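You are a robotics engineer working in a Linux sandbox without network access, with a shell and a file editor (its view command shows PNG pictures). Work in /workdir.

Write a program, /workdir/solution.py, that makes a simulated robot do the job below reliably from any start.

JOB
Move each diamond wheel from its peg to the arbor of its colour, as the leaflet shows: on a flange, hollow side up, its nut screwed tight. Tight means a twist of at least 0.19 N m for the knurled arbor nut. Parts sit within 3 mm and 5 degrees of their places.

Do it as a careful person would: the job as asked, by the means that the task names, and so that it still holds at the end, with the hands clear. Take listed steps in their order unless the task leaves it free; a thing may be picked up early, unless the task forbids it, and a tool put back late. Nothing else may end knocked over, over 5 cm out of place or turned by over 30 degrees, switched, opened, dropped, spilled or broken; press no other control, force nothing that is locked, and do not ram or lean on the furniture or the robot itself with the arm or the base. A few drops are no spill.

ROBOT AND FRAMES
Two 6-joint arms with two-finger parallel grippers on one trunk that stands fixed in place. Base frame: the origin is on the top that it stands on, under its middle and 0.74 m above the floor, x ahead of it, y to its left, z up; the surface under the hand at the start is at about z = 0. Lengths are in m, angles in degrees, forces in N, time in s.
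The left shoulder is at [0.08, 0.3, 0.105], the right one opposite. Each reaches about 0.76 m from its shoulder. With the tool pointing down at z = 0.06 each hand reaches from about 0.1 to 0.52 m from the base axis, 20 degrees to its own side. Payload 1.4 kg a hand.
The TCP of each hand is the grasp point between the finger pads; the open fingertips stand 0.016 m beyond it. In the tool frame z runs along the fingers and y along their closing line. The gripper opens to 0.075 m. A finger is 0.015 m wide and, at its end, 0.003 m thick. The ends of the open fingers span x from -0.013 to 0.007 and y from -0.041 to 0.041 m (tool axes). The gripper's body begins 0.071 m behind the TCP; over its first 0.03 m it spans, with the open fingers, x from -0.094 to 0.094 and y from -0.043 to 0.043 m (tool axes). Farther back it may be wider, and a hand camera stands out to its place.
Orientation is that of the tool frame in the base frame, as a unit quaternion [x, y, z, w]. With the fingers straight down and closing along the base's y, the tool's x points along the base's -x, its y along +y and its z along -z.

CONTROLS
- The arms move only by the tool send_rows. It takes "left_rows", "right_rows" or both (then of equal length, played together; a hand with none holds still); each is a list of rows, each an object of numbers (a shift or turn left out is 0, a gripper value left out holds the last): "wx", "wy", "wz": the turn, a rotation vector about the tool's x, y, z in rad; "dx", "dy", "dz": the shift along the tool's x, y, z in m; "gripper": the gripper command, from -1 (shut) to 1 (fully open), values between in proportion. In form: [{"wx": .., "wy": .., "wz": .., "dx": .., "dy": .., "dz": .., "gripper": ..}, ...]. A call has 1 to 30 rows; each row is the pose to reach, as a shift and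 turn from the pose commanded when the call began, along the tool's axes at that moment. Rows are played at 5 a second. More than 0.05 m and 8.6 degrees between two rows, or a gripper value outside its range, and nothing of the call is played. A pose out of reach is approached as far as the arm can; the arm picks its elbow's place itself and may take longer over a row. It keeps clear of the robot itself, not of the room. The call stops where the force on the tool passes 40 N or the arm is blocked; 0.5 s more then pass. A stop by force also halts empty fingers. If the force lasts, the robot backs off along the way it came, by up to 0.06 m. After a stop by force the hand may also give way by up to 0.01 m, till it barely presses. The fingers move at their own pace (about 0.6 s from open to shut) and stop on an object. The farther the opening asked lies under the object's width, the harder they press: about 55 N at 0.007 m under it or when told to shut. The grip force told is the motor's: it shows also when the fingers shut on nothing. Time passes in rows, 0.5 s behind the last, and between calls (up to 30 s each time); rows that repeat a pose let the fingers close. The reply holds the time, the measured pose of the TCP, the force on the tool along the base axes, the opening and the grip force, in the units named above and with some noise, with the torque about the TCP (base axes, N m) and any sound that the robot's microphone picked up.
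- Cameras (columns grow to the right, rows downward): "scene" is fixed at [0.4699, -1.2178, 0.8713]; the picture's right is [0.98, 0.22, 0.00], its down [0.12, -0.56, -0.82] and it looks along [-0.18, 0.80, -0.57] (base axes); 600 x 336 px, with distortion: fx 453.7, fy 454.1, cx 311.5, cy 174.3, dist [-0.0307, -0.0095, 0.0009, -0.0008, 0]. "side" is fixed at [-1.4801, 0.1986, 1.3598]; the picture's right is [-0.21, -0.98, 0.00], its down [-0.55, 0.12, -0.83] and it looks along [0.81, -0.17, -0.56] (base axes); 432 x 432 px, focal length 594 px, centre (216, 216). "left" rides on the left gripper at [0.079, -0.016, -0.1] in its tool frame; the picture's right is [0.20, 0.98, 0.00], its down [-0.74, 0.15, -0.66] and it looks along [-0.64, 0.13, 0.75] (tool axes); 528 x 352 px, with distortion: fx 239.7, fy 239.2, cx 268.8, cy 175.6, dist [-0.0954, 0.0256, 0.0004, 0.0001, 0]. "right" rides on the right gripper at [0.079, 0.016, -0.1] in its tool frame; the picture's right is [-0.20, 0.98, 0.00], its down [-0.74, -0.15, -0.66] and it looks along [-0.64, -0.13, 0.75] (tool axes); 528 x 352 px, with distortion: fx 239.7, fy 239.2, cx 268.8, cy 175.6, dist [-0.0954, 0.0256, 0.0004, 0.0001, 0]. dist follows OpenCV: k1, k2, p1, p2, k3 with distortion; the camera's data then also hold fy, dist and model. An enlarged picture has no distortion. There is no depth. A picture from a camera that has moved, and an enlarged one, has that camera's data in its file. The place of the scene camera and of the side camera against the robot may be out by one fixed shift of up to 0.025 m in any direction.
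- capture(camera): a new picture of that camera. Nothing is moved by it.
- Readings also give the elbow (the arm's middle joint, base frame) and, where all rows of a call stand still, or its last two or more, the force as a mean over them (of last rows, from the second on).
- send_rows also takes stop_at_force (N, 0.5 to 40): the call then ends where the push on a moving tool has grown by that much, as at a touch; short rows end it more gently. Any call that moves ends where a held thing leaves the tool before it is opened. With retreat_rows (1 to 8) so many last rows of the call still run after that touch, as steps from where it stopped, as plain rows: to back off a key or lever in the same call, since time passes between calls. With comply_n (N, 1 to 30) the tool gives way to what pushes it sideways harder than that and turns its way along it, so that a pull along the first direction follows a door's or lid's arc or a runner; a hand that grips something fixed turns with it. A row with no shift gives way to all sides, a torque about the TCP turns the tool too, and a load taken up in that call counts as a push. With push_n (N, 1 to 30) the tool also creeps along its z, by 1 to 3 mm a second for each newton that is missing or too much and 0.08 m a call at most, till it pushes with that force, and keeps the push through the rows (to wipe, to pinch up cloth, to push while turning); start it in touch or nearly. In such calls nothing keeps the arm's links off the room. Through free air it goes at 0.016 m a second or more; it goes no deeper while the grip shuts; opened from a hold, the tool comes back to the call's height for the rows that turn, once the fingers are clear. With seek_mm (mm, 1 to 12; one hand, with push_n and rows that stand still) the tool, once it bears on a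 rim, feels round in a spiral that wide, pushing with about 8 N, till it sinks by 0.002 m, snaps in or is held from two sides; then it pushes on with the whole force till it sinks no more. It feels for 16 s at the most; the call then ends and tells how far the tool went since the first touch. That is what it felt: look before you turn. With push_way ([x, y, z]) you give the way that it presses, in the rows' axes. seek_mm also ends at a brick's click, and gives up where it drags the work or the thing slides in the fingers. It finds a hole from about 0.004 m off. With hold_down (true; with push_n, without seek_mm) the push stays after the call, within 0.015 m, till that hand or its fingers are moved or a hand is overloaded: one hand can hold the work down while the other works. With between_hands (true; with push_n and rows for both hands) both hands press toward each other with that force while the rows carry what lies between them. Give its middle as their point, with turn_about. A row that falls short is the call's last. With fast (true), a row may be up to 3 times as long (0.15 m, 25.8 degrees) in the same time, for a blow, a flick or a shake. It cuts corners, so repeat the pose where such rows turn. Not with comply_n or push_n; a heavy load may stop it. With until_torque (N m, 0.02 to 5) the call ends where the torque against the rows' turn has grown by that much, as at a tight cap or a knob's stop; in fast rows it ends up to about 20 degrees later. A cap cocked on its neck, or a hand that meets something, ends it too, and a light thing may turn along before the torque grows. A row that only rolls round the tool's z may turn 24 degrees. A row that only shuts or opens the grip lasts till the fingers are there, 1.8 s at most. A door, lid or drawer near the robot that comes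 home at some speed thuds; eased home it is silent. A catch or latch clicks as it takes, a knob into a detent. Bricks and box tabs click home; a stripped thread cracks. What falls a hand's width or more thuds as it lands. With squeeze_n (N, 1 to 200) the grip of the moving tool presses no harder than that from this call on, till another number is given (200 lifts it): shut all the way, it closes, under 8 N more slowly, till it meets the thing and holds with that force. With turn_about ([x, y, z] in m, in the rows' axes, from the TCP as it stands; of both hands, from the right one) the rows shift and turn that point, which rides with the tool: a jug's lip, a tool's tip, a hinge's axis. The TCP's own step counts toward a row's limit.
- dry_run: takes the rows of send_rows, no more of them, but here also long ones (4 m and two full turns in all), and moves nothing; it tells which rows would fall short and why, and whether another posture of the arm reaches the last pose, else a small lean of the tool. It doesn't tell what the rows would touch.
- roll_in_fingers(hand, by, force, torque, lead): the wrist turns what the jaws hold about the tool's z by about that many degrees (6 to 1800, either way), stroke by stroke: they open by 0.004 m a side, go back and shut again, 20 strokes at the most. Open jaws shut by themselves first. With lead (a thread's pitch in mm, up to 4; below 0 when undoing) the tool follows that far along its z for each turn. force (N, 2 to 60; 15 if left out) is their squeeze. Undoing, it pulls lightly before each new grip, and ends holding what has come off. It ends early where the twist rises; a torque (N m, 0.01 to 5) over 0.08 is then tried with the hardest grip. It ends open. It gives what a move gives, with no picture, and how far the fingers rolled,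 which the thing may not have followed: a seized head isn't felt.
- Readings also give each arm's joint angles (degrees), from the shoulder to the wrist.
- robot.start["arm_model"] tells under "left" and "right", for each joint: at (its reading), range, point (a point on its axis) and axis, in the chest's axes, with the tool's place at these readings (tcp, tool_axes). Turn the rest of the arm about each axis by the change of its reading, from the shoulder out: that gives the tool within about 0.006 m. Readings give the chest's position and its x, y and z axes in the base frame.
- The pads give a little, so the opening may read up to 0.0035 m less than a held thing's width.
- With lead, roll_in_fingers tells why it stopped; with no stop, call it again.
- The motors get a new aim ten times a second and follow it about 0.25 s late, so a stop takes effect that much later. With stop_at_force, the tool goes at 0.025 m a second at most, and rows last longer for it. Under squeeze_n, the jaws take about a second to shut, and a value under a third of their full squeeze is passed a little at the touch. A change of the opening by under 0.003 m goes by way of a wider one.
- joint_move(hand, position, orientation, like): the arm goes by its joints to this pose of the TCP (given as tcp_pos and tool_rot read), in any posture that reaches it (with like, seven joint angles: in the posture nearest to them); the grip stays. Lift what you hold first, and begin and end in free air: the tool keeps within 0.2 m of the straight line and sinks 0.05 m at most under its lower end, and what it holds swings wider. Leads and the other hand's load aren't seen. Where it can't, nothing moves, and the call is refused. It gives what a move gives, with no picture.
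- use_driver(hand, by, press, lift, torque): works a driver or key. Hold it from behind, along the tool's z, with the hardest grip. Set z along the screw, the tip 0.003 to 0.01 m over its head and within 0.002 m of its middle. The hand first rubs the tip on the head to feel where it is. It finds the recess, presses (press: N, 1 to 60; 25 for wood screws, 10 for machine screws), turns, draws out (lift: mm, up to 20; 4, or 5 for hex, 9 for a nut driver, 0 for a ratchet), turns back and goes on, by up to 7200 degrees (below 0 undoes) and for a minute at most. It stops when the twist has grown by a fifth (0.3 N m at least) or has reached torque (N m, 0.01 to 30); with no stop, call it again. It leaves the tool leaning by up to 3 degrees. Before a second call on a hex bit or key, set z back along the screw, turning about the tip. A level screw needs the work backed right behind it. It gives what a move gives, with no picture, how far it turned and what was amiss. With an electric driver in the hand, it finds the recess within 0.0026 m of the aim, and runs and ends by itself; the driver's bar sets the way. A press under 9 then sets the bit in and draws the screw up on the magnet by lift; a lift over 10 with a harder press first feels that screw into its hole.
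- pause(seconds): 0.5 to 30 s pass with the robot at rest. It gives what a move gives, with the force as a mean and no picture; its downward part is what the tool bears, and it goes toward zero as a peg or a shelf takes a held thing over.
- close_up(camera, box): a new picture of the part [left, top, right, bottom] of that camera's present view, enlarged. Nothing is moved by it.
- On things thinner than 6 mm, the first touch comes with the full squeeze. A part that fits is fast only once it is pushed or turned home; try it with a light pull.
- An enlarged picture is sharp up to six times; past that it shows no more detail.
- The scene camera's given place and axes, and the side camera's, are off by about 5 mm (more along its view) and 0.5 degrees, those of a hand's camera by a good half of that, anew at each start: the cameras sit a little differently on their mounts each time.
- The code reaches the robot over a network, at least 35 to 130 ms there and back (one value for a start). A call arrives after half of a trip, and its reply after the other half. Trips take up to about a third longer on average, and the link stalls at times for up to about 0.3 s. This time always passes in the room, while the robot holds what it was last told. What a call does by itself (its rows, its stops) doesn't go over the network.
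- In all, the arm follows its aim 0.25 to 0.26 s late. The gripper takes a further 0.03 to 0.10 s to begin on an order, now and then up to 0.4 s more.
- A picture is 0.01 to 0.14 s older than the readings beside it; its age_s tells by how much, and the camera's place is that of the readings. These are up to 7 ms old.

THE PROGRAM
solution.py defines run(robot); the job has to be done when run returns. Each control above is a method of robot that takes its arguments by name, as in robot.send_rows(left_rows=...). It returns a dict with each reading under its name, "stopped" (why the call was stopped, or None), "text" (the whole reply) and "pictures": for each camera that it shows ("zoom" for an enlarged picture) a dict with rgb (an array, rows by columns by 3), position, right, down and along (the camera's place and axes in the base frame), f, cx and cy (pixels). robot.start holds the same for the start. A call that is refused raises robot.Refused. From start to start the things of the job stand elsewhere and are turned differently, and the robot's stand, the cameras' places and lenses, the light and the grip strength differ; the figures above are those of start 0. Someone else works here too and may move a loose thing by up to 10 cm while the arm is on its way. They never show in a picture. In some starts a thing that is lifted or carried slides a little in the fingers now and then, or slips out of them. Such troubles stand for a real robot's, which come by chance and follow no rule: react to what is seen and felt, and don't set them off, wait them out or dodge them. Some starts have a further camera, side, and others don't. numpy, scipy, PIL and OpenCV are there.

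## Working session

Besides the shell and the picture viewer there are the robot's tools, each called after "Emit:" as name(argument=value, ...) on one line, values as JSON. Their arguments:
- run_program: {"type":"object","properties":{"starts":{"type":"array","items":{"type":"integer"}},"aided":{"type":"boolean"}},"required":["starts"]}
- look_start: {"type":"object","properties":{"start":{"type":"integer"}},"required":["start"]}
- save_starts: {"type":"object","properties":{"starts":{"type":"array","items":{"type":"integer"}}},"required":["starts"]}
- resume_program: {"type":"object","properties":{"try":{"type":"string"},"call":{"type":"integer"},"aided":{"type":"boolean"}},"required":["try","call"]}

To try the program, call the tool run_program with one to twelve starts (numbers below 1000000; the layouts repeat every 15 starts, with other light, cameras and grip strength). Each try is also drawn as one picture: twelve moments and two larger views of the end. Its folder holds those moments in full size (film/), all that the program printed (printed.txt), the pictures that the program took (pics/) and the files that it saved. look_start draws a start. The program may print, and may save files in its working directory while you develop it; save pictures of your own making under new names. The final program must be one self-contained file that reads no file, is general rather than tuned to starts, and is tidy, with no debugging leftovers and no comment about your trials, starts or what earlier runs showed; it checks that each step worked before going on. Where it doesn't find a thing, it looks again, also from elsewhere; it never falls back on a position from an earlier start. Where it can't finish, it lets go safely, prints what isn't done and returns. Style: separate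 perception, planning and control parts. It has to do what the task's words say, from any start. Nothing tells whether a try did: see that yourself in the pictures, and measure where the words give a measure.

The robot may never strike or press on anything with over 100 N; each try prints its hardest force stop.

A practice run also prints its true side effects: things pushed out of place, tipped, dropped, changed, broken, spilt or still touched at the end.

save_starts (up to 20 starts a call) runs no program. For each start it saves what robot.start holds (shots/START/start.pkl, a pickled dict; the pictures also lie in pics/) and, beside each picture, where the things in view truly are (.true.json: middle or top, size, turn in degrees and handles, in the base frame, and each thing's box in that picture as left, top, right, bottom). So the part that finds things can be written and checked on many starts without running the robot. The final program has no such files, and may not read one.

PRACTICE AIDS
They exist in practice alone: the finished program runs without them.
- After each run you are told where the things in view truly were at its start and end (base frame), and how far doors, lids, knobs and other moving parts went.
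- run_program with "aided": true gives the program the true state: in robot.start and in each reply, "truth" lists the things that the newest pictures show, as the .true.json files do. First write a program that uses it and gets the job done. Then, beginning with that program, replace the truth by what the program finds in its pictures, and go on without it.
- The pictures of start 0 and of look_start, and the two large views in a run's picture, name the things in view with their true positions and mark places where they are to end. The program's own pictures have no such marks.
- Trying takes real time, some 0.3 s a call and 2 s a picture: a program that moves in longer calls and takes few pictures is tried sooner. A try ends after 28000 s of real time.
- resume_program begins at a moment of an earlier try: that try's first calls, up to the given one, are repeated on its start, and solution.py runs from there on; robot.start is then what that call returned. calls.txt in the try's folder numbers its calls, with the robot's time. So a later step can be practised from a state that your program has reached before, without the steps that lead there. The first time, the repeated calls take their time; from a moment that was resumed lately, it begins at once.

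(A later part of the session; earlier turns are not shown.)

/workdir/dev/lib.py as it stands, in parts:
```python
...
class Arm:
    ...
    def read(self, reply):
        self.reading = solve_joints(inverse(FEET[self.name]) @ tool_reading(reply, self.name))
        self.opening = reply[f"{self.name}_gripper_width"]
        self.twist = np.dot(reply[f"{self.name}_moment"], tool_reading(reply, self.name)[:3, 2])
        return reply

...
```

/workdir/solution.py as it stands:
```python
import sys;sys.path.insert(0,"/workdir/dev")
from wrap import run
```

```bash
cd /workdir && cat final.sh && cat br && ls runs | tail -20 && wc -l src/*.py
```

```text
#!/bin/sh
cd /workdir; python - <<'P'
import glob
open('solution.py','w').write('\n\n\n'.join(open(p).read().strip('\n') for p in sorted(glob.glob('src/*.py')))+'\n')
P
python -c "import ast;ast.parse(open('/workdir/solution.py').read())" && wc -l solution.py
#!/bin/bash
# br RUN FROM TO : brief
W=${W:-170} /workdir/lg $1 $2 $3 "trim|look|route| mv |STEP|SEARCH|==|examined|leaflet|jaws [1-9]${4:+|$4}" | sed -E 's/ t[0-9]+ / /; s/moved \[[^]]*\]//; s/[()]//g; s/ yaw [-0-9.]+//; s/ [0-9.]+s$//; s/Setback: //; s/stopped in row.*the held/held/; s/([0-9])\.([], ])/\1\2/g; s/seat None //; s/  +/ /g; s/true-seen/ts/'
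027_start1033
027_start1034
027_start1035
027_start1036
027_start1037
027_start1038
027_start1039
027_start1040
028_start101
028_start102
028_start103
028_start105
028_start107
028_start109
028_start111
028_start112
028_start113
028_start115
028_start119
028_start99
   102 src/10_geometry.py
    47 src/15_kinematics.py
   182 src/20_shapes.py
   163 src/30_pictures.py
   210 src/35_search.py
    85 src/40_calibration.py
   237 src/45_eyes.py
   149 src/50_room.py
   169 src/55_motion.py
   202 src/60_grips.py
   186 src/70_arm.py
   449 src/80_job.py
  2181 total
```

```bash
cd /workdir && ./br 028_start101 90 160 | head -80; echo ------; ./br 028_start107 255 275 | head -30; echo -----; ./br 028_start107 445 465 | head -30
```

```text
#92 LOAD flange True 0.74 [-128.2 0.8 69.2] slip [ 0.5 -1.52 0.02] [-0.6 -0.3 0.7] lean 0.9 ts [-0.5 0 0.8] tilt 1
#99 MEASURE flange True 0.9 [-130.2 -0.5 28 ] lean 0.04 seat green arbor ts [ 0.1 -0.2 -0 ] tilt 0
#99 PLAN flange [-377.1 54.8 -0 ] -> red arbor 'right', 1.91, 15.0, 75.0, [92, 36, 71, 55, 0, -1], [ 0, 0, 28]
#100 PRINT the right arm finds no free way.
#100 PLAN flange [-377.1 54.8 -0 ] -> red arbor 'right', 2.06, 20.0, 75.0, [92, 31, 80, 47, -2, -8], [ 0, 0, 28]
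#105 MEASURE flange True 0.81 [-379 52.6 0.8] lean 0.32 ts [ 2.8 2 -0.8] tilt 0
#115 PRINT the fingers did not get to the flange.
#116 PLAN flange [-379 52.6 0.8] -> red arbor 'right', 2.53, 25.0, 75.0, [ 91, 26, 88, 38, -6, -15], [ 0, 0, 28]
#118 REHEARSAL failed [ 92 28 93 32 -6 -15]
#118 PRINT the right arm finds no free way.
#118 PLAN flange [-379 52.6 0.8] -> red arbor 'right', 2.86, 30.0, 75.0, [ 91, 22, 96, 30, -8, -15], [ 0, 0, 28]
#123 ident flange [-379 52.5 7.8] 0.72 [-380.3, 54.7, 0 ], 0.0 ts [ 4.2 -0.2 -0 ] tilt 0
#123 MEASURE flange True 0.75 [-379.2 53.8 1.4] lean 0.17 ts [ 3 0.7 -1.4] tilt 0
#139 PRINT the fingers did not get to the flange.
#140 PLAN flange [-379.2 53.8 1.4] -> red arbor 'right', 3.24, -10.0, 60.0, [ 101, 33, 78, 63, 9, -112], [ 0, 0, 28]
#146 MEASURE flange True 0.88 [-380.1 52.5 0.6] lean 0.23 ts [ 3.9 2 -0.6] tilt 0
#150 jaws 0.0 48.6
#151 PRINT the right arm finds no free way.
#157 LOAD flange True 0.8 [-279.3 39.3 27.9] slip [0.29 0.75 0.04] [ 1.4 -0.3 -0.4] lean 0.96 ts [ 1.4 0.3 -0.9] tilt 1
------
#259 MEASURE green wheel True 0.7 [-130.4 -0.2 42.1] lean 0.11 seat green arbor ts [-0.4 0.2 -0.1] tilt 0
#259 PLAN red wheel [130 145 24] -> red arbor 'right', 0.75, 10.0, 24.0, [15, 49, 42, 73, 5, 20], [ 0, 0, 42]
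#264 MEASURE red wheel True 0.88 [128.9 143.9 24 ] lean 0.12 seat peg ts [ 0.5 0.4 -0 ] tilt 0
#268 PRINT the fingers did not get to the red wheel.
#268 PLAN red wheel [128.9 143.9 24 ] -> red arbor 'right', 0.64, 10.0, 24.0, [ 24, 47, 44, 73, -5, -40], [ 0, 0, 42]
#273 MEASURE red wheel True 0.88 [129 144.1 24.1] lean 0.17 seat peg ts [ 0.4 0.3 -0.1] tilt 0
-----
#448 MEASURE nut True 0.86 [ 0 -0.2 50.6] lean 0.67 seat red arbor ts [ 0 -0.2 -0.6] tilt 0
#448 PLAN nut [300.8 80.4 0 ] -> green arbor 'right', 1.56, -15.0, 62.0, [-10, 54, 40, 73, -13, 108], [-130, 0, 55]
#453 ident nut [300.8 80.4 22 ] 0.75 [302.1, 83.2, 0 ], 0.0 ts [-1.6 -2.5 -0 ] tilt 0
#453 MEASURE nut True 0.78 [302 83.3 0.3] lean 0.12 ts [-1.5 -2.6 -0.3] tilt 0
#456 jaws 0.0 37.2
#457 PRINT the right arm was stopped: stopped in row 10 right hand: the force on the tool passed its limit at 40 N the readings are from after the 
#463 LOAD nut True 0.76 [ 165.6 -136.1 34 ] slip [ 0.85 -2.24 0.26] [-1.3 -0.5 -1.1] lean 2.48 ts [ 1.4 1.3 -3 ] tilt 1
```

```bash
cd /workdir && cat src/70_arm.py src/55_motion.py
```

```text
# ------------------------------------------------------------------- control: the arms

FELL_SHORT = "out of reach"


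def move_joints(robot, hand, joints):
    """Command a posture outright."""
    tool = FEET[hand] @ link_poses(joints)[-1]
    angles = joints / DEG * ((-1, 1, 1, 1, -1, -1) if hand == "left" else 1) + (0, 0, 0, 0, 90, 0)
    return robot.joint_move(hand=hand, position=tool[:3, 3].tolist(), like=np.insert(angles, 2, 0).tolist(),
                            orientation=Rotation.from_matrix(tool[:3, :3]).as_quat().tolist())


class Arm:
    """One arm: its readings, and moves that allow for the friction in its joints."""

    # About how far each motor's command leads its joint while it turns down, and up.
    LEAD = np.array([(-0.6, -1.55, -1.2, -1.15, -1.1, -0.8), (0.55, 1.1, 0.75, 1.5, 1.05, 0.85)]) * DEG

    def __init__(self, robot, name, room):
        self.robot, self.name = robot, name
        mount = inverse(tool_reading(robot.start, name)) @ camera_pose(robot.start["pictures"][name])
        self.model = Calibration(room.stand @ FEET[name], mount)
        self.mover = Mover(room, name, self.model)
        self.lead = self.LEAD
        self.load = None             # the held part and its pose in the tool's frame
        self.grip = None             # the grip with which it was taken
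        self.sense = np.zeros(6)
        self.read(robot.pause(seconds=0.5))
        self.command, self.in_step = self.reading, False

    def read(self, reply):
        self.reading = solve_joints(inverse(FEET[self.name]) @ tool_reading(reply, self.name))
        self.opening = reply[f"{self.name}_gripper_width"]
        self.twist = np.dot(reply[f"{self.name}_moment"], tool_reading(reply, self.name)[:3, 2])
        return reply

    @property
    def joints(self):
        return self.model.joints(self.reading, self.sense)

    @property
    def tool(self):
        return self.model.tool(self.joints)

    def balls(self):
        return self.mover.balls(self.joints, self.mover.hand_balls(self.opening))

    def holds(self):
        return self.opening > self.grip.width / 2

    def track_load(self):
        if self.load:
            self.load[0].pose = self.tool @ self.load[1]

    def relax(self):
        """After a stop, command the posture that the arm is in, so that rows have a known start."""
        if not self.in_step:
            self.command = np.clip(self.reading, JOINT_LOW, JOINT_HIGH)
            with contextlib.suppress(self.robot.Refused):
                self.in_step = not self.read(move_joints(self.robot, self.name, self.command))["stopped"]
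            if not self.in_step:
                self.command = self.reading

    def rows(self, commands, **grip):
        moves = gap(np.eye(4), inverse(link_poses(self.command)[-1]) @ link_poses(commands)[-1])
        rows = [dict(zip(("wx", "wy", "wz", "dx", "dy", "dz"), move), **grip) for move in moves.tolist()]
        return {f"{self.name}_rows": rows}

    def play(self, commands, opening=None, **options):
        """Send the motors through commanded postures. Gives why the arm stopped early, or None."""
        self.relax()
        commands = np.vstack([self.command, np.clip(commands, JOINT_LOW - (0, 0, 2 * DEG, 0, 0, 0), JOINT_HIGH)])
        tools = link_poses(commands)[-1]
        steps = gap(tools[:-1], tools[1:])
        pieces = 1 + np.maximum(length(steps[:, :3]) / (8 * DEG), length(steps[:, 3:]) / 0.045).astype(int)
        commands = np.vstack([np.linspace(a, b, n + 1)[1:] for a, b, n in zip(commands, commands[1:], pieces)])
        grip = {} if opening is None else {"gripper": float(np.clip(2 * opening / FULL_OPENING - 1, -1, 1))}
        for batch in np.array_split(commands, -(-len(commands) // 30)):
            reply = self.read(self.robot.send_rows(**self.rows(batch, **grip), **options))
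            self.command = batch[-1]
            if reply["stopped"] or FELL_SHORT in reply["text"]:
                self.in_step = False
                return reply["stopped"] or FELL_SHORT
        return None

    def rehearse(self, corners):
        """Ask the robot whether a way keeps clear of its body. Where it does not is shunned."""
        self.relax()
        path = spaced([self.command, *corners], 2 * DEG)
        path = path[travel(path, self.command) > 0.02]
        if not len(path):
            return True
        path = path[np.linspace(0, len(path) - 1, min(len(path), 30)).astype(int)]
        short = re.search(r"row (\d+): the arm would meet", self.robot.dry_run(**self.rows(path))["text"])
        if short:
            self.mover.shunned.append(path[int(short[1]) - 1])
        return not short

    def paced(self, corners, stride):
        """Postures for rows along a chain of corners, gently started and ended."""
        path = spaced([self.joints, *corners], 0.5 * DEG)
        tools = self.model.tool(path)
        steps = gap(tools[:-1], tools[1:])
        covered = np.r_[0, np.cumsum(np.maximum(length(steps[:, 3:]), 0.25 * length(steps[:, :3])) + 1e-9)]
        ramp = np.arange(1, 4 + int(covered[-1] / stride))
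        pace = np.cumsum(np.minimum(np.minimum(ramp / 2, ramp[::-1] / 4), 1))
        return np.stack([np.interp(covered[-1] * pace / pace[-1], covered, joint) for joint in path.T], -1)

    def follow(self, corners, stride, opening=None, free=True):
        """Go through postures, each joint led by what its friction takes, and come to rest.

        Where the move is free of contact, what it misses by corrects the leads.
        """
        resting = self.lead.mean(0)
        joints, sense, commands = self.joints, np.zeros(6), []
        for wanted in self.paced(corners, stride):
            turning = abs(wanted - joints) > 0.08 * DEG
            sense, joints = np.where(turning, np.sign(wanted - joints), sense), np.where(turning, wanted, joints)
            commands.append(joints + np.choose(sense.astype(int) + 1, (self.lead[0], resting, self.lead[1])))
        before = self.reading
        stopped = self.play(commands + commands[-1:] * 3 + [joints + resting], opening)
        self.sense = np.where((sense != 0) & (abs(self.reading - before) > 0.15 * DEG), sense, self.sense)
        if stopped == FELL_SHORT:
            if abs(joints - self.joints).max() < 2 * DEG:
                return
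            self.mover.shunned.append(self.joints)
        if stopped:
            raise Setback(f"the {self.name} arm was stopped: {stopped}")
        if free:
            miss = np.clip(joints - self.joints, -0.8 * DEG, 0.8 * DEG)
            miss *= np.where(abs(self.reading - before) < DEG, 1, 0.6)
            self.lead = np.clip(self.lead + [sense < 0, sense > 0] * miss, self.LEAD - 1.2 * DEG, self.LEAD + 1.2 * DEG)

    def travel_to(self, joints, opening=None, onward=()):
        """Go to a posture by a free way, if the robot will also go onward from there as given."""
        hand = self.mover.hand_balls(max(self.opening, opening or 0), self.load)
        for _ in range(5):
            route = self.mover.route(self.joints, joints, hand)
            if route is not None and self.rehearse([*route[1:], *onward]):
                return self.follow(route[1:], 0.02 if self.load else 0.035, opening)
            if route is None or travel(np.array([joints, *onward]), self.mover.shunned[-1]).min() < 0.03:
                break
        self.mover.shunned.append(joints)
        raise Setback(f"the {self.name} arm finds no free way")

    def slide_to(self, tool, free=True):
        """Take the tool along a straight line."""
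        line = nudge(self.tool, np.linspace(0, 1, 9)[1:, None] * gap(self.tool, tool))
        joints = self.model.joints_for(line)
        if joint_room(joints[-1]) < -3 * DEG:
            raise Setback(f"the {self.name} arm cannot reach")
        self.follow(joints, 0.009, free=free)

    def rise(self, height, way=UP):
        """Lift the tool along a straight line or, at the end of the arm's reach, by the shoulder."""
        above = shift(*height * way) @ self.tool
        if joint_room(self.model.joints_for(above)) > -DEG:
            self.slide_to(above, free=False)
        else:
            self.follow([self.raised(height)], 0.009, free=False)

    def raised(self, height):
        """The posture with the tool higher by that much, through the shoulder alone."""
        return self.joints + np.eye(6)[1] * height / min(self.swings(0 * UP)[1, 2], -0.1)

    def swings(self, point):
        """How a point of the tool's frame moves with each joint."""
        return (self.model.tool(self.joints + 1e-4 * np.eye(6)) - self.tool)[:, :3] @ np.r_[point, 1] / 1e-4

    def trim(self, point, target, across, along):
        """Bring a point of the tool's frame to a target: across by the wrist, up or down by the shoulder."""
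        used, stalls, nearest = [1, 3, 4], 0, np.inf
        for _ in range(8):
            swings, before, miss = self.swings(point)[used], self.reading, target - carry(self.tool, point)
            turns, nearest = np.linalg.solve(swings.T, miss), min(nearest, length(miss))
            turns *= abs(turns) * length(swings) > (along, across, across)
            turns[1:] *= turns[0] * swings[0, 2] < 3 * MM            # when too low, up first
            if not turns.any() or stalls > 2 or length(miss) > nearest + 5 * MM:
                break
            self.follow([self.joints + np.clip(turns, -3 * DEG, 3 * DEG) @ np.eye(6)[used]], 0.005)
            stalls = (stalls + 1) * (abs(self.reading - before).max() < 0.2 * DEG)

    def set_jaws(self, opening, **options):
        self.play([self.command] * (5 if options else 2), opening, **options)

# ------------------------------------------------------------------- planning: motions

# Balls (x, y, z, radius) in millimetres that cover a finger, from its inner face, and the gripper.
FINGER_BALLS = np.array([(x, y, z, r) for z, y, r, xs in (
    (13.3, 1.5, 2.2, (-4, 0, 4.3)), (6, 2, 3.5, (-9, -3, 3.5)), (-4, 2.5, 5, (-15, -6, 2.5)),
    (-17, 4, 7.5, (-26, -13, 1)), (-34, 8, 12, (-40, -21, -2)), (-56, 11, 18, (-58, -32, -7))) for x in xs])
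PALM_BALLS = np.array(
    [(x, y, z, r) for x, z, r in ((-86, -72, 20), (-70, -94, 33), (-28, -94, 33)) for y in (-32, 0, 32)]
    + [(-44, 0, -128, 40), (-44, 0, -166, 46), (5, 0, -118, 18), (45, 0, -112, 18)])
CLEAR = 12 * MM                      # kept free round the arm while it travels
BODY_MARGIN = 20 * MM                # more round the robot's own body
CRUISE = 58 * MM                     # above anything that lies loose on the bench


def spaced(corners, step):
    """Joints along a chain of corners, at most that far apart."""
    parts = [np.linspace(a, b, 2 + int(abs(b - a).max() / step))[1:] for a, b in zip(corners, corners[1:])]
    return np.vstack([corners[0]] + parts)


def travel(a, b):
    """Roughly how far the hand goes between two postures."""
    return length((a - b) * (0.35, 0.3, 0.25, 0.15, 0.12, 0.05))


def retreats(joints):
    """Postures swung back towards the front, and drawn in."""
    folded = np.array((0, -35, 80, 70, 0, 0)) * DEG
    return np.array([joints * (0.7, 1, 1, 1, 1, 1), joints * (1, 0, 0, 0, 0, 1) + folded])


def cheapest_way(cost):
    """The nodes from the first to the second of a graph; none if they are not joined."""
    reached, before = dijkstra(cost, indices=1, return_predecessors=True)
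    way = [0] if np.isfinite(reached[0]) else []
    while way and way[-1] != 1:
        way.append(before[way[-1]])
    return way


class Mover:
    """Finds free postures and routes for one arm."""

    def __init__(self, room, name, model):
        self.room, self.name, self.model = room, name, model
        self.other_arm = np.zeros((0, 3)), np.zeros(0)
        self.shunned = []            # postures that have failed

    def hand_balls(self, opening, load=None):
        """Centres in the tool's frame and radii; load is a held part with its pose in that frame."""
        balls = [FINGER_BALLS * (1, side, 1, 1) * MM + (0, side * opening / 2, 0, 0) for side in (1, -1)]
        balls += [PALM_BALLS * MM, np.r_[carry(self.model.mount, (0, 0, -0.012)), 0.026]]
        if load:
            balls.append(np.pad(carry(load[1], load[0].shape.skin), ((0, 0), (0, 1))))
        balls = np.vstack(balls)
        return balls[:, :3], balls[:, 3]

    def balls(self, joints, hand, as_read=False):
        """Balls that cover the arm, the hand's last: in the room, or where the robot itself takes them to be."""
        links = [FEET[self.name] @ link for link in link_poses(joints)] if as_read else self.model.links(joints)
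        shoulder, elbow, wrist, knuckle = (link[..., :3, 3] for link in links[1:5])
        crook = elbow - 0.06 * links[2][..., :3, 0]
        motor = knuckle - 0.055 * links[3][..., :3, 0]
        rods = (shoulder, elbow, (0.3, 0.55, 0.8, 1)), (crook, wrist, (0.1, 0.35, 0.6, 0.8, 1)), (wrist, motor, (1,))
        arm = np.stack([a + t * (b - a) for a, b, along in rods for t in along], -2)
        held = hand[0] @ np.swapaxes(links[5][..., :3, :3], -1, -2) + links[5][..., None, :3, 3]
        return np.concatenate([arm, held], -2), np.r_[np.full(arm.shape[-2], 0.048), hand[1]]

    def clearance(self, joints, hand, ignore=(), bench=0.0):
        """For each posture, the least room round the arm; for the fingertips the bench counts as lower by that much."""
        centres, radii = self.balls(joints, hand)
        room = np.minimum(self.room.space(centres, ignore), centres[..., 2] + bench * (radii < 6 * MM)) - radii
        upper_arm, rest = centres[..., :3, :], centres[..., 3:, :]
        as_read = self.balls(joints, hand, as_read=True)[0][..., 3:, :]
        body = np.minimum(trunk_distance(local(self.room.stand, rest)), trunk_distance(as_read))
        for centre, size in zip(*self.other_arm):
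            if size > 0.015:
                body = np.minimum(body, length(rest - centre) - size - 0.02)
        body = np.where(radii[3:] > 0, body - radii[3:], np.inf)
        body = np.maximum(0.37 * (body + 4 * MM), body - BODY_MARGIN)
        own = length(rest[..., 7:, None, :] - upper_arm[..., None, :, :]).min(-1) - 0.05 - radii[10:]
        failed = travel(joints[..., None, :], np.reshape(self.shunned, (-1, 6))) - (12 + 4 * len(self.shunned)) * MM
        return np.concatenate([room[..., 2:], body, own, failed], -1).min(-1)

    def hooked(self, joints, hand):
        """Which postures are caught behind the trunk, so that the arm can neither swing back nor draw in."""
        caught = abs(joints[:, 0]) > 55 * DEG
        if caught.any():
            ways = np.linspace(joints[caught], retreats(joints[caught]), 9)
            centres, radii = self.balls(ways, hand, as_read=True)
            room = (trunk_distance(centres) - radii)[..., 3:].min(-1)
            caught[caught] = (room < np.minimum(room[0], BODY_MARGIN + CLEAR) - 2 * MM).any(0).all(0)
        return caught

    def height(self, joints, hand):
        """For each posture, how high the lowest point of the hand and its load is."""
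        centres, radii = self.balls(joints, hand)
        return (centres[..., 2] - radii)[..., 10:].min(-1)

    def lifted(self, joints):
        """Postures with the hand raised from this one, swung back or drawn in."""
        tool = self.model.tool(joints)
        across = self.model.links(joints)[1][:3, 1]
        tries = [nudge(tool, np.r_[-tilt * DEG * across, 0, 0, rise])
                 for rise in (0.025, 0.05, 0.085) for tilt in (0, 10, 22)]
        return np.vstack([self.model.joints_for(np.array(tries)), *np.linspace(joints, retreats(joints), 4)[1:]])

    def route(self, start, goal, hand):
        """Corners of a short way between two postures that keeps clear, or None."""
        random = np.random.default_rng(0)
        ends = np.vstack([self.lifted(start), self.lifted(goal)])
        ends = np.vstack([start, goal, ends[joint_room(ends) > 2 * DEG]])
        mix, scatter = random.random((2, 220, 1))
        more = random.choice(ends, 220) * mix + random.choice(ends, 220) * (1 - mix)
        more += random.normal((0, -16, 0, -12, 0, 0), (24, 24, 24, 24, 10, 50), (220, 6)) * DEG * scatter
        drops = self.height(more[::2], hand) - CRUISE - random.uniform(0.005, 0.06, 110)
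        more[::2] = self.model.joints_for(pose(at=-UP * drops[:, None]) @ self.model.tool(more[::2]))
        more = more[joint_room(more) > 2 * DEG]
        nodes = np.vstack([ends, more[self.clearance(more, hand) > 2 * CLEAR]])
        tight = np.minimum(self.clearance(nodes[:2], hand), CLEAR) - 1.5 * MM
        cost = travel(nodes[:, None], nodes) + 0.03 + self.fall(nodes, hand)
        cost = (cost + cost.T) / 2
        checked = np.zeros(cost.shape, bool)
        for patience in range(200, 0, -1):
            way = cheapest_way(cost)
            legs = [(a, b) for a, b in zip(way, way[1:]) if not checked[a, b]]
            if not legs or (patience < 170 and cheapest_way(np.where(checked, cost, np.inf))):
                break
            for a, b in legs:
                checked[a, b] = checked[b, a] = True
                cost[a, b] = cost[b, a] = cost[a, b] + self.toll(nodes[[a, b]], nodes[:2], tight, hand)
        way = cheapest_way(np.where(checked, cost, np.inf))
        return nodes[way] if way else None

    def toll(self, leg, ends, tight, hand):
        """The extra cost of a leg for going low or near things; the route's ends may be tight."""
        joints = spaced(leg, 2 * DEG)
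        room = self.clearance(joints, hand)
        needed = np.minimum((tight + 0.25 * travel(joints[:, None], ends)).min(1), CLEAR)
        if (room < needed).any():
            return np.inf
        low, near = self.height(joints, hand) < CRUISE, np.clip(2 - room / CLEAR, 0, 1)
        rates = 4 * low + 3 * near + 10 * self.fall(joints, hand)
        return length(np.diff(self.model.tool(joints)[:, :2, 3], axis=0)) @ rates[1:]

    def fall(self, joints, hand):
        """A cost for holding a part higher than it has to go."""
        return 2 * np.maximum(self.height(joints, hand) - STUD_TOP - 2 * CLEAR, 0) * (hand[1] == 0).any()

    def rest_posture(self):
        """A high posture, with the upper arm upright, that faces away from the arbors."""
        postures = np.array([(swing, 0, 42, 82, 0, 0) for swing in range(-90, 91, 15)]) * DEG
        room = np.minimum(self.clearance(postures, self.hand_balls(FULL_OPENING)), 0.04)
        return postures[np.argmax(20 * room + length(self.model.tool(postures)[:, :2, 3]) - 0.1 * abs(postures[:, 0]))]

    def viewpoint(self, points, weights, random):
        """A free posture from which the hand's camera sees much of some points, from a new angle."""
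        postures = random.uniform((-100, -25, 50, 35, -40, -105), (100, 50, 120, 78, 40, 105), (1500, 6)) * DEG
        tools = self.model.tool(postures)
        postures = postures[(abs(tools[:, 2, 3] - 0.21) < 0.08) & (tools[:, 2, 2] < -0.6)]
        postures = postures[self.clearance(postures, self.hand_balls(FULL_OPENING)) > 0.045]
        cameras = self.model.tool(postures) @ self.model.lens()
        shown = np.array([well_shown(camera, points) for camera in cameras])
        earlier = np.array([reading for reading, *_ in self.model.sightings if reading is not None]).reshape(-1, 6)
        novelty = 0.3 + length(postures[:, None, 3:] - earlier[-4:, 3:]).min(1, initial=1)
        best = np.argsort(-novelty * (shown @ weights))[:8]
        gains = [novelty[i] * weights[shown[i]] @ self.room.in_sight(points[shown[i]], cameras[i, :3, 3]) for i in best]
        return postures[best[np.argmax(gains)]]
```

```bash
cd /workdir && W=330 ./lg 028_start107 453 463 | head -30; cat src/80_job.py
```

```text
#453 t802  look r True [0.02 0.27 0.17] [-4.1 -3.5 -1.8] 0.3s
#453 t802  ident nut [300.8 80.4 22. ] 0.75 (([302.1, 83.2, 0. ]), (0.0)) true-seen [-1.6 -2.5 -0. ] tilt 0 yaw 155.0 2.4s
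#453 t802 MEASURE nut True 0.78 [302. 83.3 0.3] moved [1.3 2.9 0.3] lean 0.12 seat None true-seen [-1.5 -2.6 -0.3] tilt 0 yaw 155.0
#454 t807  mv r [ 0. 0. 0. -1.5 -1.4 0. ] err [ 0. -0.1 0.1 -0.4 -0. 0. ] [0.9 0.8 1.1] F [-3.1, 0.5, -1.8] tw -0.04 w 62.0
#454 t807  trim None [1.3 1. 6.5]
#455 t810  mv r [ 0.4 2.8 2.1 -2.1 1.3 0.1] err [ 0.1 -0.2 0.7 -0.6 0.2 0.1] [-0.1 0.3 -1.4] F [-10.5, 1.4, -2.9] tw -0.05 w 62.0
#455 t810  trim None [-0. 0.3 1.1]
#455 t810 == take
#456 t812  jaws 0.0 37.2
#457 t814 PRINT Setback: the right arm was stopped: stopped in row 10 (right hand): the force on the tool passed its limit at 40 N (the readings are from after the stop); the commanded pose is now the measured one.
#457 t814 STEP
#459 t818  mv r [ 0. -5.8 0. 0. 0. 0. ] err [-0. 2.8 0.6 2.2 0.2 -0. ] [ -7.1 -5.5 -33.8] F [17.2, -3.7, 1.2] tw 0.02 w 37.2
#459 t818 == put
#459 t818  route 3 [-20. 24. 90. 73. -6. 22.] 1.1s
#461 t825  mv r [-10.7 -31.7 55.9 4.4 8. -87. ] err [ 0.1 0.8 -1. 0.7 0.3 0.3] [ 1.2 0.5 -0.2] F [2.8, -1.6, 0.2] tw 0.08 w 37.2
#463 t825  look r True [ 0.01 0.1 -0.02] [-0.4 0.7 0.2] 0.3s
#463 t825 LOAD nut True 0.76 [ 165.6 -136.1 34. ] slip [ 0.85 -2.24 0.26] [-1.3 -0.5 -1.1] lean 2.48 true-seen [ 1.4 1.3 -3. ] tilt 1 yaw -130.0
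#463 t825 == lower

# ----------------------------------------------------------------- control: the skills

DRAG_PRESS = 2                       # N
TURNING_SQUEEZE = 25                 # N: the pads slip on the knurl before the thread takes harm
PROOF_TWIST = 0.55                   # N m as read: the 0.19 asked for, the wrist's friction and a margin


def upright_at(arm, point, wanted=UP):
    """The tool's pose that puts the held part's foot at a point, with its axis as wanted."""
    part = arm.tool @ arm.load[1]
    part = nudge(part, np.r_[np.cross(part[:3, 2], wanted), point - part[:3, 3]])
    return part @ inverse(arm.load[1])


class Skills:
    """What one hand does with a part: take it, put it down, set it on an arbor, screw it tight."""

    def __init__(self, room, eyes, arm):
        self.room, self.eyes, self.arm = room, eyes, arm

    def approach(self, reach):
        """Travel to the posture from which the hand is to come down."""
        arm = self.arm
        arm.travel_to(reach.joints, onward=[arm.model.joints_for(reach.place @ inverse(reach.grip.hold))])
        if abs(arm.joints - reach.joints).max() > 2.8 * DEG:
            arm.mover.shunned.append(reach.joints)
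            raise Setback(f"a joint of the {arm.name} arm fell short")

    def move(self, part, transfer):
        """Move a part as planned, if it still lies as the plan has it."""
        if not self.reach_for(part, transfer.pick):
            return
        if transfer.pick.grip.width:
            self.take(part, transfer.pick)
            self.put(transfer.goal)
        else:
            self.drag(part, transfer.goal)

    def reach_for(self, part, pick):
        """Bring the fingers down to a part, after a last look at it. Tells whether it was found in place."""
        arm = self.arm
        arm.set_jaws(pick.opening)
        self.approach(pick)
        missing = len(self.room.missing)
        if not self.eyes.measure(arm, part) or len(self.room.missing) > missing or part.seat in self.room.arbors:
            return False
        turn, moved = np.cross(pick.place[:3, 2], part.pose[:3, 2]), part.at - pick.place[:3, 3]
        tool = nudge(pick.place, np.r_[turn, moved]) @ inverse(pick.grip.hold)
        if length(moved) > 6 * MM or length(turn) > 6 * DEG:
            return False
        pads = np.array((0, 0, 0.01))
        arm.trim(pads, carry(tool, pads) + pick.way * PICK_RISE, 2.5 * MM, 12 * MM)
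        arm.mover.shunned.append(arm.model.joints_for(tool))         # should this fail, try another way next
        arm.slide_to(shift(*pick.way * 2.5 * MM) @ tool)
        arm.trim(pads, carry(tool, pads), 1.2 * MM, 1.3 * MM)
        if length(carry(arm.tool, pads) - carry(tool, pads)) > 5 * MM:
            arm.rise(PICK_RISE, pick.way)
            raise Setback(f"the fingers did not get to the {part}")
        return True

    def take(self, part, pick):
        """Close the fingers on a part and lift it clear."""
        arm = self.arm
        arm.set_jaws(0, squeeze_n=200)
        if abs(arm.opening - pick.grip.width) > 4 * MM:
            arm.set_jaws(pick.opening)
            self.room.lose(part)
            arm.rise(PICK_RISE, pick.way)
            raise Setback(f"the fingers did not close on the {part}")
        arm.mover.shunned.clear()
        hold = inverse(arm.tool) @ part.pose
        squaring = np.cross(hold[:3, 2], hold[:3, 2] * (1, 0, 1))    # the jaws square the part and centre it
        hold = nudge(hold, np.r_[squaring, 0, pick.grip.hold[1, 3] - hold[1, 3], 0])
        post = self.room.post_in(part)
        part.held, part.seat, arm.load, arm.grip = True, None, (part, hold), pick.grip
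        arm.rise(max(PICK_RISE, post.shape.height + HOVER - part.at[2] if post else 0))

    def drag(self, part, goal):
        """Press the fingertips on a part and pull it over the bench."""
        arm, pull = self.arm, goal.pose[:3, 3] - part.at
        shares = np.maximum(np.arange(-10, 20), 0) / 11              # first bear on it; the soft wrist trails
        line = arm.model.joints_for(pose(at=shares[:, None] * pull) @ arm.tool)
        arm.play(line + arm.command - arm.joints, push_n=DRAG_PRESS, push_way=(-arm.tool[2, :3]).tolist())
        arm.in_step = False
        self.room.place(part, goal.pose)
        arm.rise(goal.rise)
        if not self.eyes.measure(arm, part) or length(goal.pose[:3, 3] - part.at) > 0.7 * length(pull):
            raise Setback(f"the {part} did not come along")
        arm.mover.shunned.clear()

    def see_load(self, goal):
        part = self.arm.load[0]
        if not self.arm.holds():
            raise Setback(f"the {part} slipped out of the fingers")
        focus = [ball_round(goal.arbor.at + UP * 0.02, 0.04)] if goal.arbor else []
        if not self.eyes.measure_load(self.arm, focus) and goal.arbor:
            raise Setback(f"the {part} does not show clearly in the fingers")

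    def put(self, goal):
        """Carry the held part to a goal, let it go there and see that it stays."""
        arm, part = self.arm, self.arm.load[0]
        for _ in range(3):
            hold = arm.load[1]
            ways = reaches(arm.mover, arm.grip._replace(hold=hold), goal.pose, goal.rise, spare=0)
            if not ways:
                raise Setback(f"the {part} cannot be put down as it is held")
            self.approach(ways[0])
            self.see_load(goal)
            if length(gap(hold, arm.load[1]) * (0.05, 0.05, 0.05, 1, 1, 1)) < 8 * MM:
                break
        if goal.arbor:
            self.thread_on(goal)
        self.lower(goal)
        arm.set_jaws(ways[0].opening)
        arm.load = None
        self.room.place(part, goal.pose)
        if part.kind != "nut" or not goal.arbor:
            arm.rise(goal.rise, ways[0].way)
        if not self.eyes.measure(arm, part) or part.seat is not goal.arbor:
            raise Setback(f"the {part} did not come to rest as it should")

    def thread_on(self, goal):
        """Bring the held part's bore over the stud and down until the stud is inside."""
        arm, top = self.arm, goal.arbor.at + UP * STUD_TOP
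        for aside in np.vstack([0 * UP, circle(4) * 1.3 * MM]) @ arm.tool[:3, :3].T * (1, 1, 0):
            arm.slide_to(upright_at(arm, top + UP * 8 * MM))
            self.see_load(goal)
            mouth = arm.load[1][:3, 3]
            sinking = arm.swings(mouth)[1]
            arm.trim(mouth, top + aside + sinking * 4.5 * MM / sinking[2], 0.6 * MM, 2 * MM)
            pressed = arm.raised((top - carry(arm.tool, mouth))[2] - 9 * MM)
            arm.follow([pressed], 3 * MM, free=False)
            for radius in (2 * MM, 5 * MM, 0):
                if carry(arm.tool, mouth)[2] < top[2] - 5 * MM:
                    return
                if radius:
                    rocking = circle(8)[:, :2] * radius / length(arm.swings(mouth)[3:5]) @ np.eye(6)[3:5]
                    arm.follow([pressed, *(pressed + rocking), pressed], radius * 0.5, free=False)
            arm.rise(HOVER)
        raise Setback(f"the {arm.load[0]} did not go over the stud")

    def lower(self, goal):
        """Let the held part down until it is on its seat, or all but."""
        arm, foot = self.arm, goal.pose[:3, 3]
        for press in (0, 2 * MM, 4 * MM):
            arm.slide_to(upright_at(arm, foot - UP * press, goal.pose[:3, 2]), free=False)
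            if (arm.tool @ arm.load[1])[2, 3] < foot[2] + 1.5 * MM:
                break

    def screw(self, nut):
        """Run a nut down its thread stroke by stroke, until it is on the wheel and stands the twist."""
        arm, arbor = self.arm, nut.seat
        ways = plan_stroke(arm.mover, nut, arbor)
        if len(ways) < 6:
            raise Setback("the hand has no room to turn the nut")
        hold, middle = ways[0].grip.hold, len(ways) // 2
        opening = ways[0].grip.width + 18 * MM
        tools = np.array([way.place for way in ways]) @ inverse(hold)

        def postures(height):
            return arm.model.joints_for(shift(z=height - SEATS["nut"]) @ tools)

        def take_hold(index, height, squeeze):
            stroke = postures(height + MM)
            here = np.argmin(abs(stroke[:, 5] - arm.joints[5]))
            arm.follow(stroke[np.linspace(here, index, abs(here - index) + 1).round().astype(int)], 0.033)
            arm.trim(hold[:3, 3], arbor.at + UP * (height + MM), 1.8 * MM, 2.5 * MM)
            arm.set_jaws(0, squeeze_n=squeeze)
            if abs(arm.opening - ways[0].grip.width) > 4 * MM:
                arm.set_jaws(opening)
                raise Setback("the fingers did not close on the nut")

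        if length(arm.tool[:3, 3] - carry(nut.pose, UP * 0.04)) > 0.012:
            above = reaches(arm.mover, ways[0].grip, nut.pose, PICK_RISE, [nut])
            if not above:
                raise Setback("the hand has no room above the nut")
            arm.travel_to(above[0].joints, opening)
            arm.slide_to(above[0].place @ inverse(hold))
        arm.set_jaws(opening)
        height = np.clip(nut.at[2], SEATS["nut"], THREAD_TOP)
        advance = THREAD_LEAD * (len(ways) - 1) / 48
        for _ in range(int(10 * MM / advance)):
            take_hold(0, height, TURNING_SQUEEZE)
            height = max(height - advance, SEATS["nut"])
            arm.follow(postures(height - 1.5 * MM), 0.033, free=False)
            resisted = -arm.twist > 0.2
            arm.set_jaws(opening)
            if resisted:
                take_hold(middle - 1, height, 200)
                twist = self.test_twist(arbor)
                arm.set_jaws(opening)
                if twist > PROOF_TWIST:
                    break
        else:
            twist = 0
        arm.rise(PICK_RISE)
        self.room.place(nut, shift(z=height) @ arbor.pose)
        highest = SEATS["nut"] + (4 * MM if height < SEATS["nut"] + MM else 2.5 * MM)
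        if not self.eyes.measure(arm, nut) or nut.seat is not arbor or nut.at[2] > highest:
            raise Setback("the nut did not come down on the wheel")
        if twist <= PROOF_TWIST:
            raise Setback("the nut did not get tight")
        nut.tight = True

    def test_twist(self, arbor):
        """Turn the held nut a little farther. Gives the twist that it stood."""
        arm = self.arm
        tool, offset = arm.tool, arm.command - arm.joints
        for turn in np.arange(4, 21, 2) * DEG:
            turned = arbor.pose @ hinge(2, -turn) @ inverse(arbor.pose) @ tool
            arm.play([arm.model.joints_for(turned) + offset] * 3)
            if -arm.twist > PROOF_TWIST:
                break
        return -arm.twist


# -------------------------------------------------------------------- control: the job

def first_look(pictures):
    """The room as some pictures show it, or None where the station does not show in them."""
    views = {name: View(picture) for name, picture in pictures.items()}
    cameras = {name: camera_pose(picture) for name, picture in pictures.items()}
    plate = find_plate(views.values(), cameras.values())
    if plate is None:
        return None
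    room = Room(inverse(plate))
    shots = {name: Shot([views[name]], room.stand @ cameras[name], spread((3 if name in FEET else 1) * DEG, 19 * MM))
             for name in views}
    for arbor, colour in zip(room.arbors, colour_order(shots.values(), 0, 15 * MM)):
        arbor.colour = colour
    for peg, colour in zip(room.pegs, colour_order(shots.values(), PEG_ROW, 38 * MM)):
        room.missing.append(Body("wheel", WHEEL, None, colour))
        room.place(room.missing[0], shift(z=PEG_SEAT) @ peg.pose)
    room.missing = [Body(kind, SHAPES[kind], None) for kind in ("nut", "flange") for _ in room.arbors]
    aligned = {}
    for name, shot in shots.items():
        camera = align_by_paint(views[name], shot.camera, shot.cov, room.bodies())
        fit = fit_scene(shot.views, camera, shot.cov, room.bodies(), 5 * MM)
        if sum(is_seen(fit, body) for body in room.bodies() if body.colour is not None) >= 2:
            aligned[name] = Shot(shot.views, fit.camera, fit.camera_cov)
    near = [shot for name, shot in aligned.items() if name != "side"]
    leaflet = find_leaflet(near, room.leaflet.pose, (0.13, 0.056, 8 * DEG))
    if leaflet is None:
        return None
    plates = np.array([cameras[name] @ inverse(shot.camera) for name, shot in aligned.items()])
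    row = np.array([0.1 if name in FEET else 1 for name in aligned]) @ plates[:, :3, 0]
    room.stand = inverse(hinge(2, np.arctan2(row[1], row[0]), plates[:, :3, 3].mean(0) * (1, 1, 0)))
    room.leaflet.pose = leaflet
    room.cameras = {name: shot[1:] for name, shot in aligned.items() if name not in FEET}
    return room


class Job:
    """The whole job: look round, then flanges, wheels and nuts, each step tried again if it fails."""

    def __init__(self, robot, room):
        self.robot, self.room = robot, room
        self.arms = sorted((Arm(robot, name, room) for name in FEET), key=lambda arm: length(arm.model.foot[:2, 3]))
        self.eyes = Eyes(robot, room, self.arms)
        self.random = np.random.default_rng(0)
        self.working, self.awake = None, []
        self.setbacks = Counter()    # for each part, and for each kind when nothing could be done
        self.given_up = set()        # parts that a whole survey did not find

    def use(self, arm):
        """Make an arm the working one: the other goes to rest, and this one gets to know itself."""
        other = next(each for each in self.arms if each is not arm)
        if self.working is not arm:
            other.mover.other_arm = arm.balls()
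            other.travel_to(other.mover.rest_posture())
            arm.mover.other_arm = other.balls()
            other.mover.other_arm = arm.mover.balls(arm.mover.rest_posture(), arm.mover.hand_balls(FULL_OPENING))
            self.working = arm
        if arm not in self.awake:
            self.wake(arm)
        return Skills(self.room, self.eyes, arm)

    def wake(self, arm):
        """Look at the station and at the fingers from several postures, to learn the arm's errors."""
        marks = np.array([post.at + UP * 0.075 for post in self.room.arbors + self.room.pegs])
        views = fingers = 0
        for turn in range(10):
            arm.travel_to(arm.mover.viewpoint(marks, np.ones(len(marks)), self.random), (0.045, 0.025, 0.06)[turn % 3])
            known = len(arm.model.sightings)
            shot = self.eyes.look(arm)
            if len(arm.model.sightings) > known:
                views += 1
                self.eyes.review(shot)
                self.eyes.search(arm.name, shot)
            fingers += fingers < 3 and self.eyes.study_fingers(arm)
            if views >= 4 and (fingers >= 3 or turn >= 6):
                self.awake.append(arm)
                as_read = self.room.stand @ FEET[arm.name] @ link_poses(MIDDLE_POSTURE)[-1]
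                self.room.stand = shift(*gap(as_read, arm.model.tool(MIDDLE_POSTURE))[3:5]) @ self.room.stand
                return
        raise Setback(f"the {arm.name} hand's camera does not see the station")

    def survey(self, enough, from_here=True):
        """Look over the bench, from one place after another, until enough has been found."""
        room, arm = self.room, self.use(self.working or self.arms[0]).arm
        cells = level_grid((-0.48, -0.3), (0.44, 0.38), 0.02, 0.03).reshape(-1, 3)
        cells = cells[room.space(cells) > 0]
        weights = sum(np.exp(-(length(cells - (0, 0.05, 0)) / 0.45) ** 2) if part.pose is None
                      else 0.1 + 10 * np.exp(-(length((cells - part.at)[:, :2]) / 0.11) ** 2) for part in room.missing)
        for turn in range(0 if from_here else 1, 17):
            for name in room.cameras if turn % 4 == 3 and not enough() else ():
                self.eyes.overlook(name)
            if enough():
                return
            if turn in (9, 13):
                arm = self.use(next(each for each in self.arms if each is not arm)).arm
            if turn:
                arm.travel_to(arm.mover.viewpoint(cells, weights, self.random))
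            shot = self.eyes.look(arm)
            self.eyes.search(arm.name, shot)
            if turn:
                weights[well_shown(shot.camera, cells) & room.in_sight(cells, shot.camera[:3, 3])] *= 0.1

    def choices(self, kind):
        """Pairs of a loose part and an arbor that is ready for it, the most promising first."""
        room, below = self.room, list(SHAPES)[:list(SHAPES).index(kind)]
        arbors = [a for a in room.arbors if not room.on(a, kind) and all(room.on(a, lower) for lower in below)]
        pairs = [(part, arbor) for part in room.all_of(kind) for arbor in arbors
                 if part.seat not in room.arbors and part.colour in (None, arbor.colour)]
        foot = self.arms[0].model.foot[:3, 3]

        def rank(pair):
            part, arbor = pair
            in_the_way = any(length((part.middle - each.at)[:2]) < 0.08 for each in room.arbors)
            return self.setbacks[part] - 3 * in_the_way, length(part.at - foot), -length(arbor.at - foot)

        return sorted(pairs, key=rank)

    def step(self, kind):
        """One piece of work towards having that kind of part on every arbor."""
        room = self.room
        for nut in room.all_of("nut") if kind == "nut" else ():
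            if nut.seat in room.arbors and not nut.tight and self.setbacks[nut] < 8:
                self.setbacks[nut] += 1
                return self.use(self.arms[0]).screw(nut)
        if set(room.missing) - self.given_up:
            self.survey(lambda: not set(room.missing) - self.given_up, from_here=not self.setbacks[kind])
            self.given_up = set(room.missing)
        for part, arbor in self.choices(kind):
            transfer = plan_transfer(room, self.arms, part, arbor)
            if transfer and transfer.arm not in self.awake:
                return self.use(transfer.arm)
            if transfer:
                skills = self.use(transfer.arm)
                self.setbacks[part] += 1
                skills.move(part, transfer)
                self.setbacks[part] -= 1
                return None
        self.start_afresh(kind)
        raise Setback(f"no {kind} can be brought to its arbor")

    def start_afresh(self, kind):
        """Forget what has failed, and where the loose parts of a kind lie."""
        self.setbacks[kind] += 1
        self.given_up = set()
        for arm in self.arms:
            arm.mover.shunned.clear()
        for part in self.room.all_of(kind):
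            if not part.seat:
                self.room.lose(part)

    def recover(self):
        """After a setback: get the hand clear, and put down what it still holds."""
        arm = self.working
        if arm is None:
            return
        arm.track_load()
        if arm.load and not arm.holds():
            self.room.lose(arm.load[0])
            arm.load = None
        if not arm.load and arm.opening < 5 * MM:
            arm.set_jaws(0.02)
        low = arm.mover.height(arm.joints, arm.mover.hand_balls(arm.opening, arm.load))
        if low < STUD_TOP + 5 * MM:
            arm.rise(STUD_TOP + HOVER - low)
        if arm.load:
            Skills(self.room, self.eyes, arm).put(plan_put_down(self.room, arm))

    def let_go(self):
        """Where nothing else helps: set the held part down on what is under it."""
        arm = self.working
        if arm and arm.load:
            way = arm.model.joints_for(pose(at=-UP * np.arange(0, 0.3, 2 * MM)[:, None]) @ arm.tool)
            centres, radii = arm.mover.balls(way, arm.mover.hand_balls(arm.opening, arm.load))
            room = np.minimum(self.room.distance(centres), centres[..., 2]) - radii
            free = (room.min(1) > 2 * MM) & (joint_room(way) > -DEG)
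            if free[0]:
                with contextlib.suppress(Setback):
                    arm.follow(way[np.cumprod(free) > 0], 0.009, free=False)
            arm.set_jaws(arm.grip.opening)
            self.room.lose(arm.load[0])
            arm.load = None
        self.recover()

    def undone(self, kind):
        return [arbor for arbor in self.room.arbors
                if not self.room.on(arbor, kind) or (kind == "nut" and not self.room.on(arbor, kind).tight)]

    def attempt(self, action, *arguments):
        """Do something; if it fails, be it by a fit or a plan that has no solution, get the hand free again."""
        for measure in (lambda: action(*arguments), self.recover, self.recover, self.recover, self.let_go):
            try:
                measure()
                return
            except (Setback, self.robot.Refused, ValueError, IndexError) as trouble:
                print(f"Setback: {trouble}.")

    def work(self):
        for name in self.room.cameras:
            self.attempt(self.eyes.overlook, name)
        self.attempt(self.survey, lambda: not self.room.missing)
        for kind in SHAPES:
            for _ in range(45):
                if not self.undone(kind) or self.setbacks[kind] > 4:
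                    break
                self.attempt(self.step, kind)
        for arm in self.awake:
            self.attempt(arm.travel_to, arm.mover.rest_posture())
        for kind in SHAPES:
            for arbor in self.undone(kind):
                print(f"Not done: the {kind} of the {arbor}.")


def look_round(robot):
    """The room: from the first pictures or, failing that, from new ones with the hands raised and turned."""
    room = first_look(robot.start["pictures"])
    for roll in (0, 50, -50, 100, -100):
        if room is not None:
            break
        for hand in FEET:
            swing = solve_joints(inverse(FEET[hand]) @ tool_reading(robot.start, hand))[0]
            with contextlib.suppress(robot.Refused):
                move_joints(robot, hand, np.r_[swing, np.array((-20, 85, 82, 0, roll)) * DEG])
        room = first_look({name: robot.capture(camera=name)["pictures"][name] for name in robot.start["pictures"]})
    return room


def run(robot):
    room = look_round(robot)
    if room is None:
        print("Not done: the arbors and the leaflet were not found, so nothing was mounted.")
    else:
        Job(robot, room).work()
```

```bash
cd /workdir && cp -r src old/src_0745 && ./final.sh && awk 'length>120' solution.py | wc -l && (python -m pyflakes solution.py 2>&1 | head; true) && python - <<'P'
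import ast,re
src=open('/workdir/solution.py').read()
t=ast.parse(src)
names=set()
for n in ast.walk(t):
    if isinstance(n,(ast.FunctionDef,ast.ClassDef)): names.add(n.name)
for n in t.body:
    if isinstance(n,ast.Assign):
        for x in ast.walk(n):
            if isinstance(x,ast.Name) and isinstance(x.ctx,ast.Store): names.add(x.id)
    if isinstance(n,(ast.Import,ast.ImportFrom)):
        for a in n.names: names.add((a.asname or a.name))
for n in sorted(names):
    if len(re.findall(r'\b'+re.escape(n)+r'\b',src))<2: print('unused',n)
print(re.findall(r'.*(?:open\(|imwrite|pickle|truth|DEBUG|print\().*',src))
P
head -40 solution.py
```

```text
2190 solution.py
0
python3.13: No module named pyflakes
unused __str__
unused run
['                print(f"Setback: {trouble}.")', '                print(f"Not done: the {kind} of the {arbor}.")', '        print("Not done: the arbors and the leaflet were not found, so nothing was mounted.")']
"""Mount three diamond wheels on their arbors: flanges first, then wheels, then nuts.

Everything is reckoned in the frame of the arbor plate: its origin lies on the bench
under the middle arbor, x runs along the row of arbors and y towards the feed pegs.
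Lengths are in metres and angles in radians; a pose is a 4 x 4 matrix.
"""
import contextlib
import itertools
import re
from collections import Counter, namedtuple

import cv2
import numpy as np
from scipy.sparse.csgraph import dijkstra
from scipy.spatial.transform import Rotation

MM = 1e-3
DEG = np.pi / 180
UP = np.array([0.0, 0.0, 1.0])


class Setback(Exception):
    """A step did not work; the state has to be looked at again."""


# --------------------------------------------------------------------------- geometry

def pose(turn=(0, 0, 0), at=(0, 0, 0)):
    """Poses from rotation vectors and positions, broadcast against each other."""
    turn, at = np.broadcast_arrays(np.asarray(turn, float), np.asarray(at, float))
    out = np.zeros(at.shape[:-1] + (4, 4))
    matrices = Rotation.from_rotvec(np.array(turn).reshape(-1, 3)).as_matrix()
    out[..., :3, :3] = matrices.reshape(at.shape[:-1] + (3, 3))
    out[..., :3, 3] = at
    out[..., 3, 3] = 1
    return out


def hinge(axis, angle, at=(0, 0, 0)):
    """Poses turned about one coordinate axis (0, 1 or 2)."""
```

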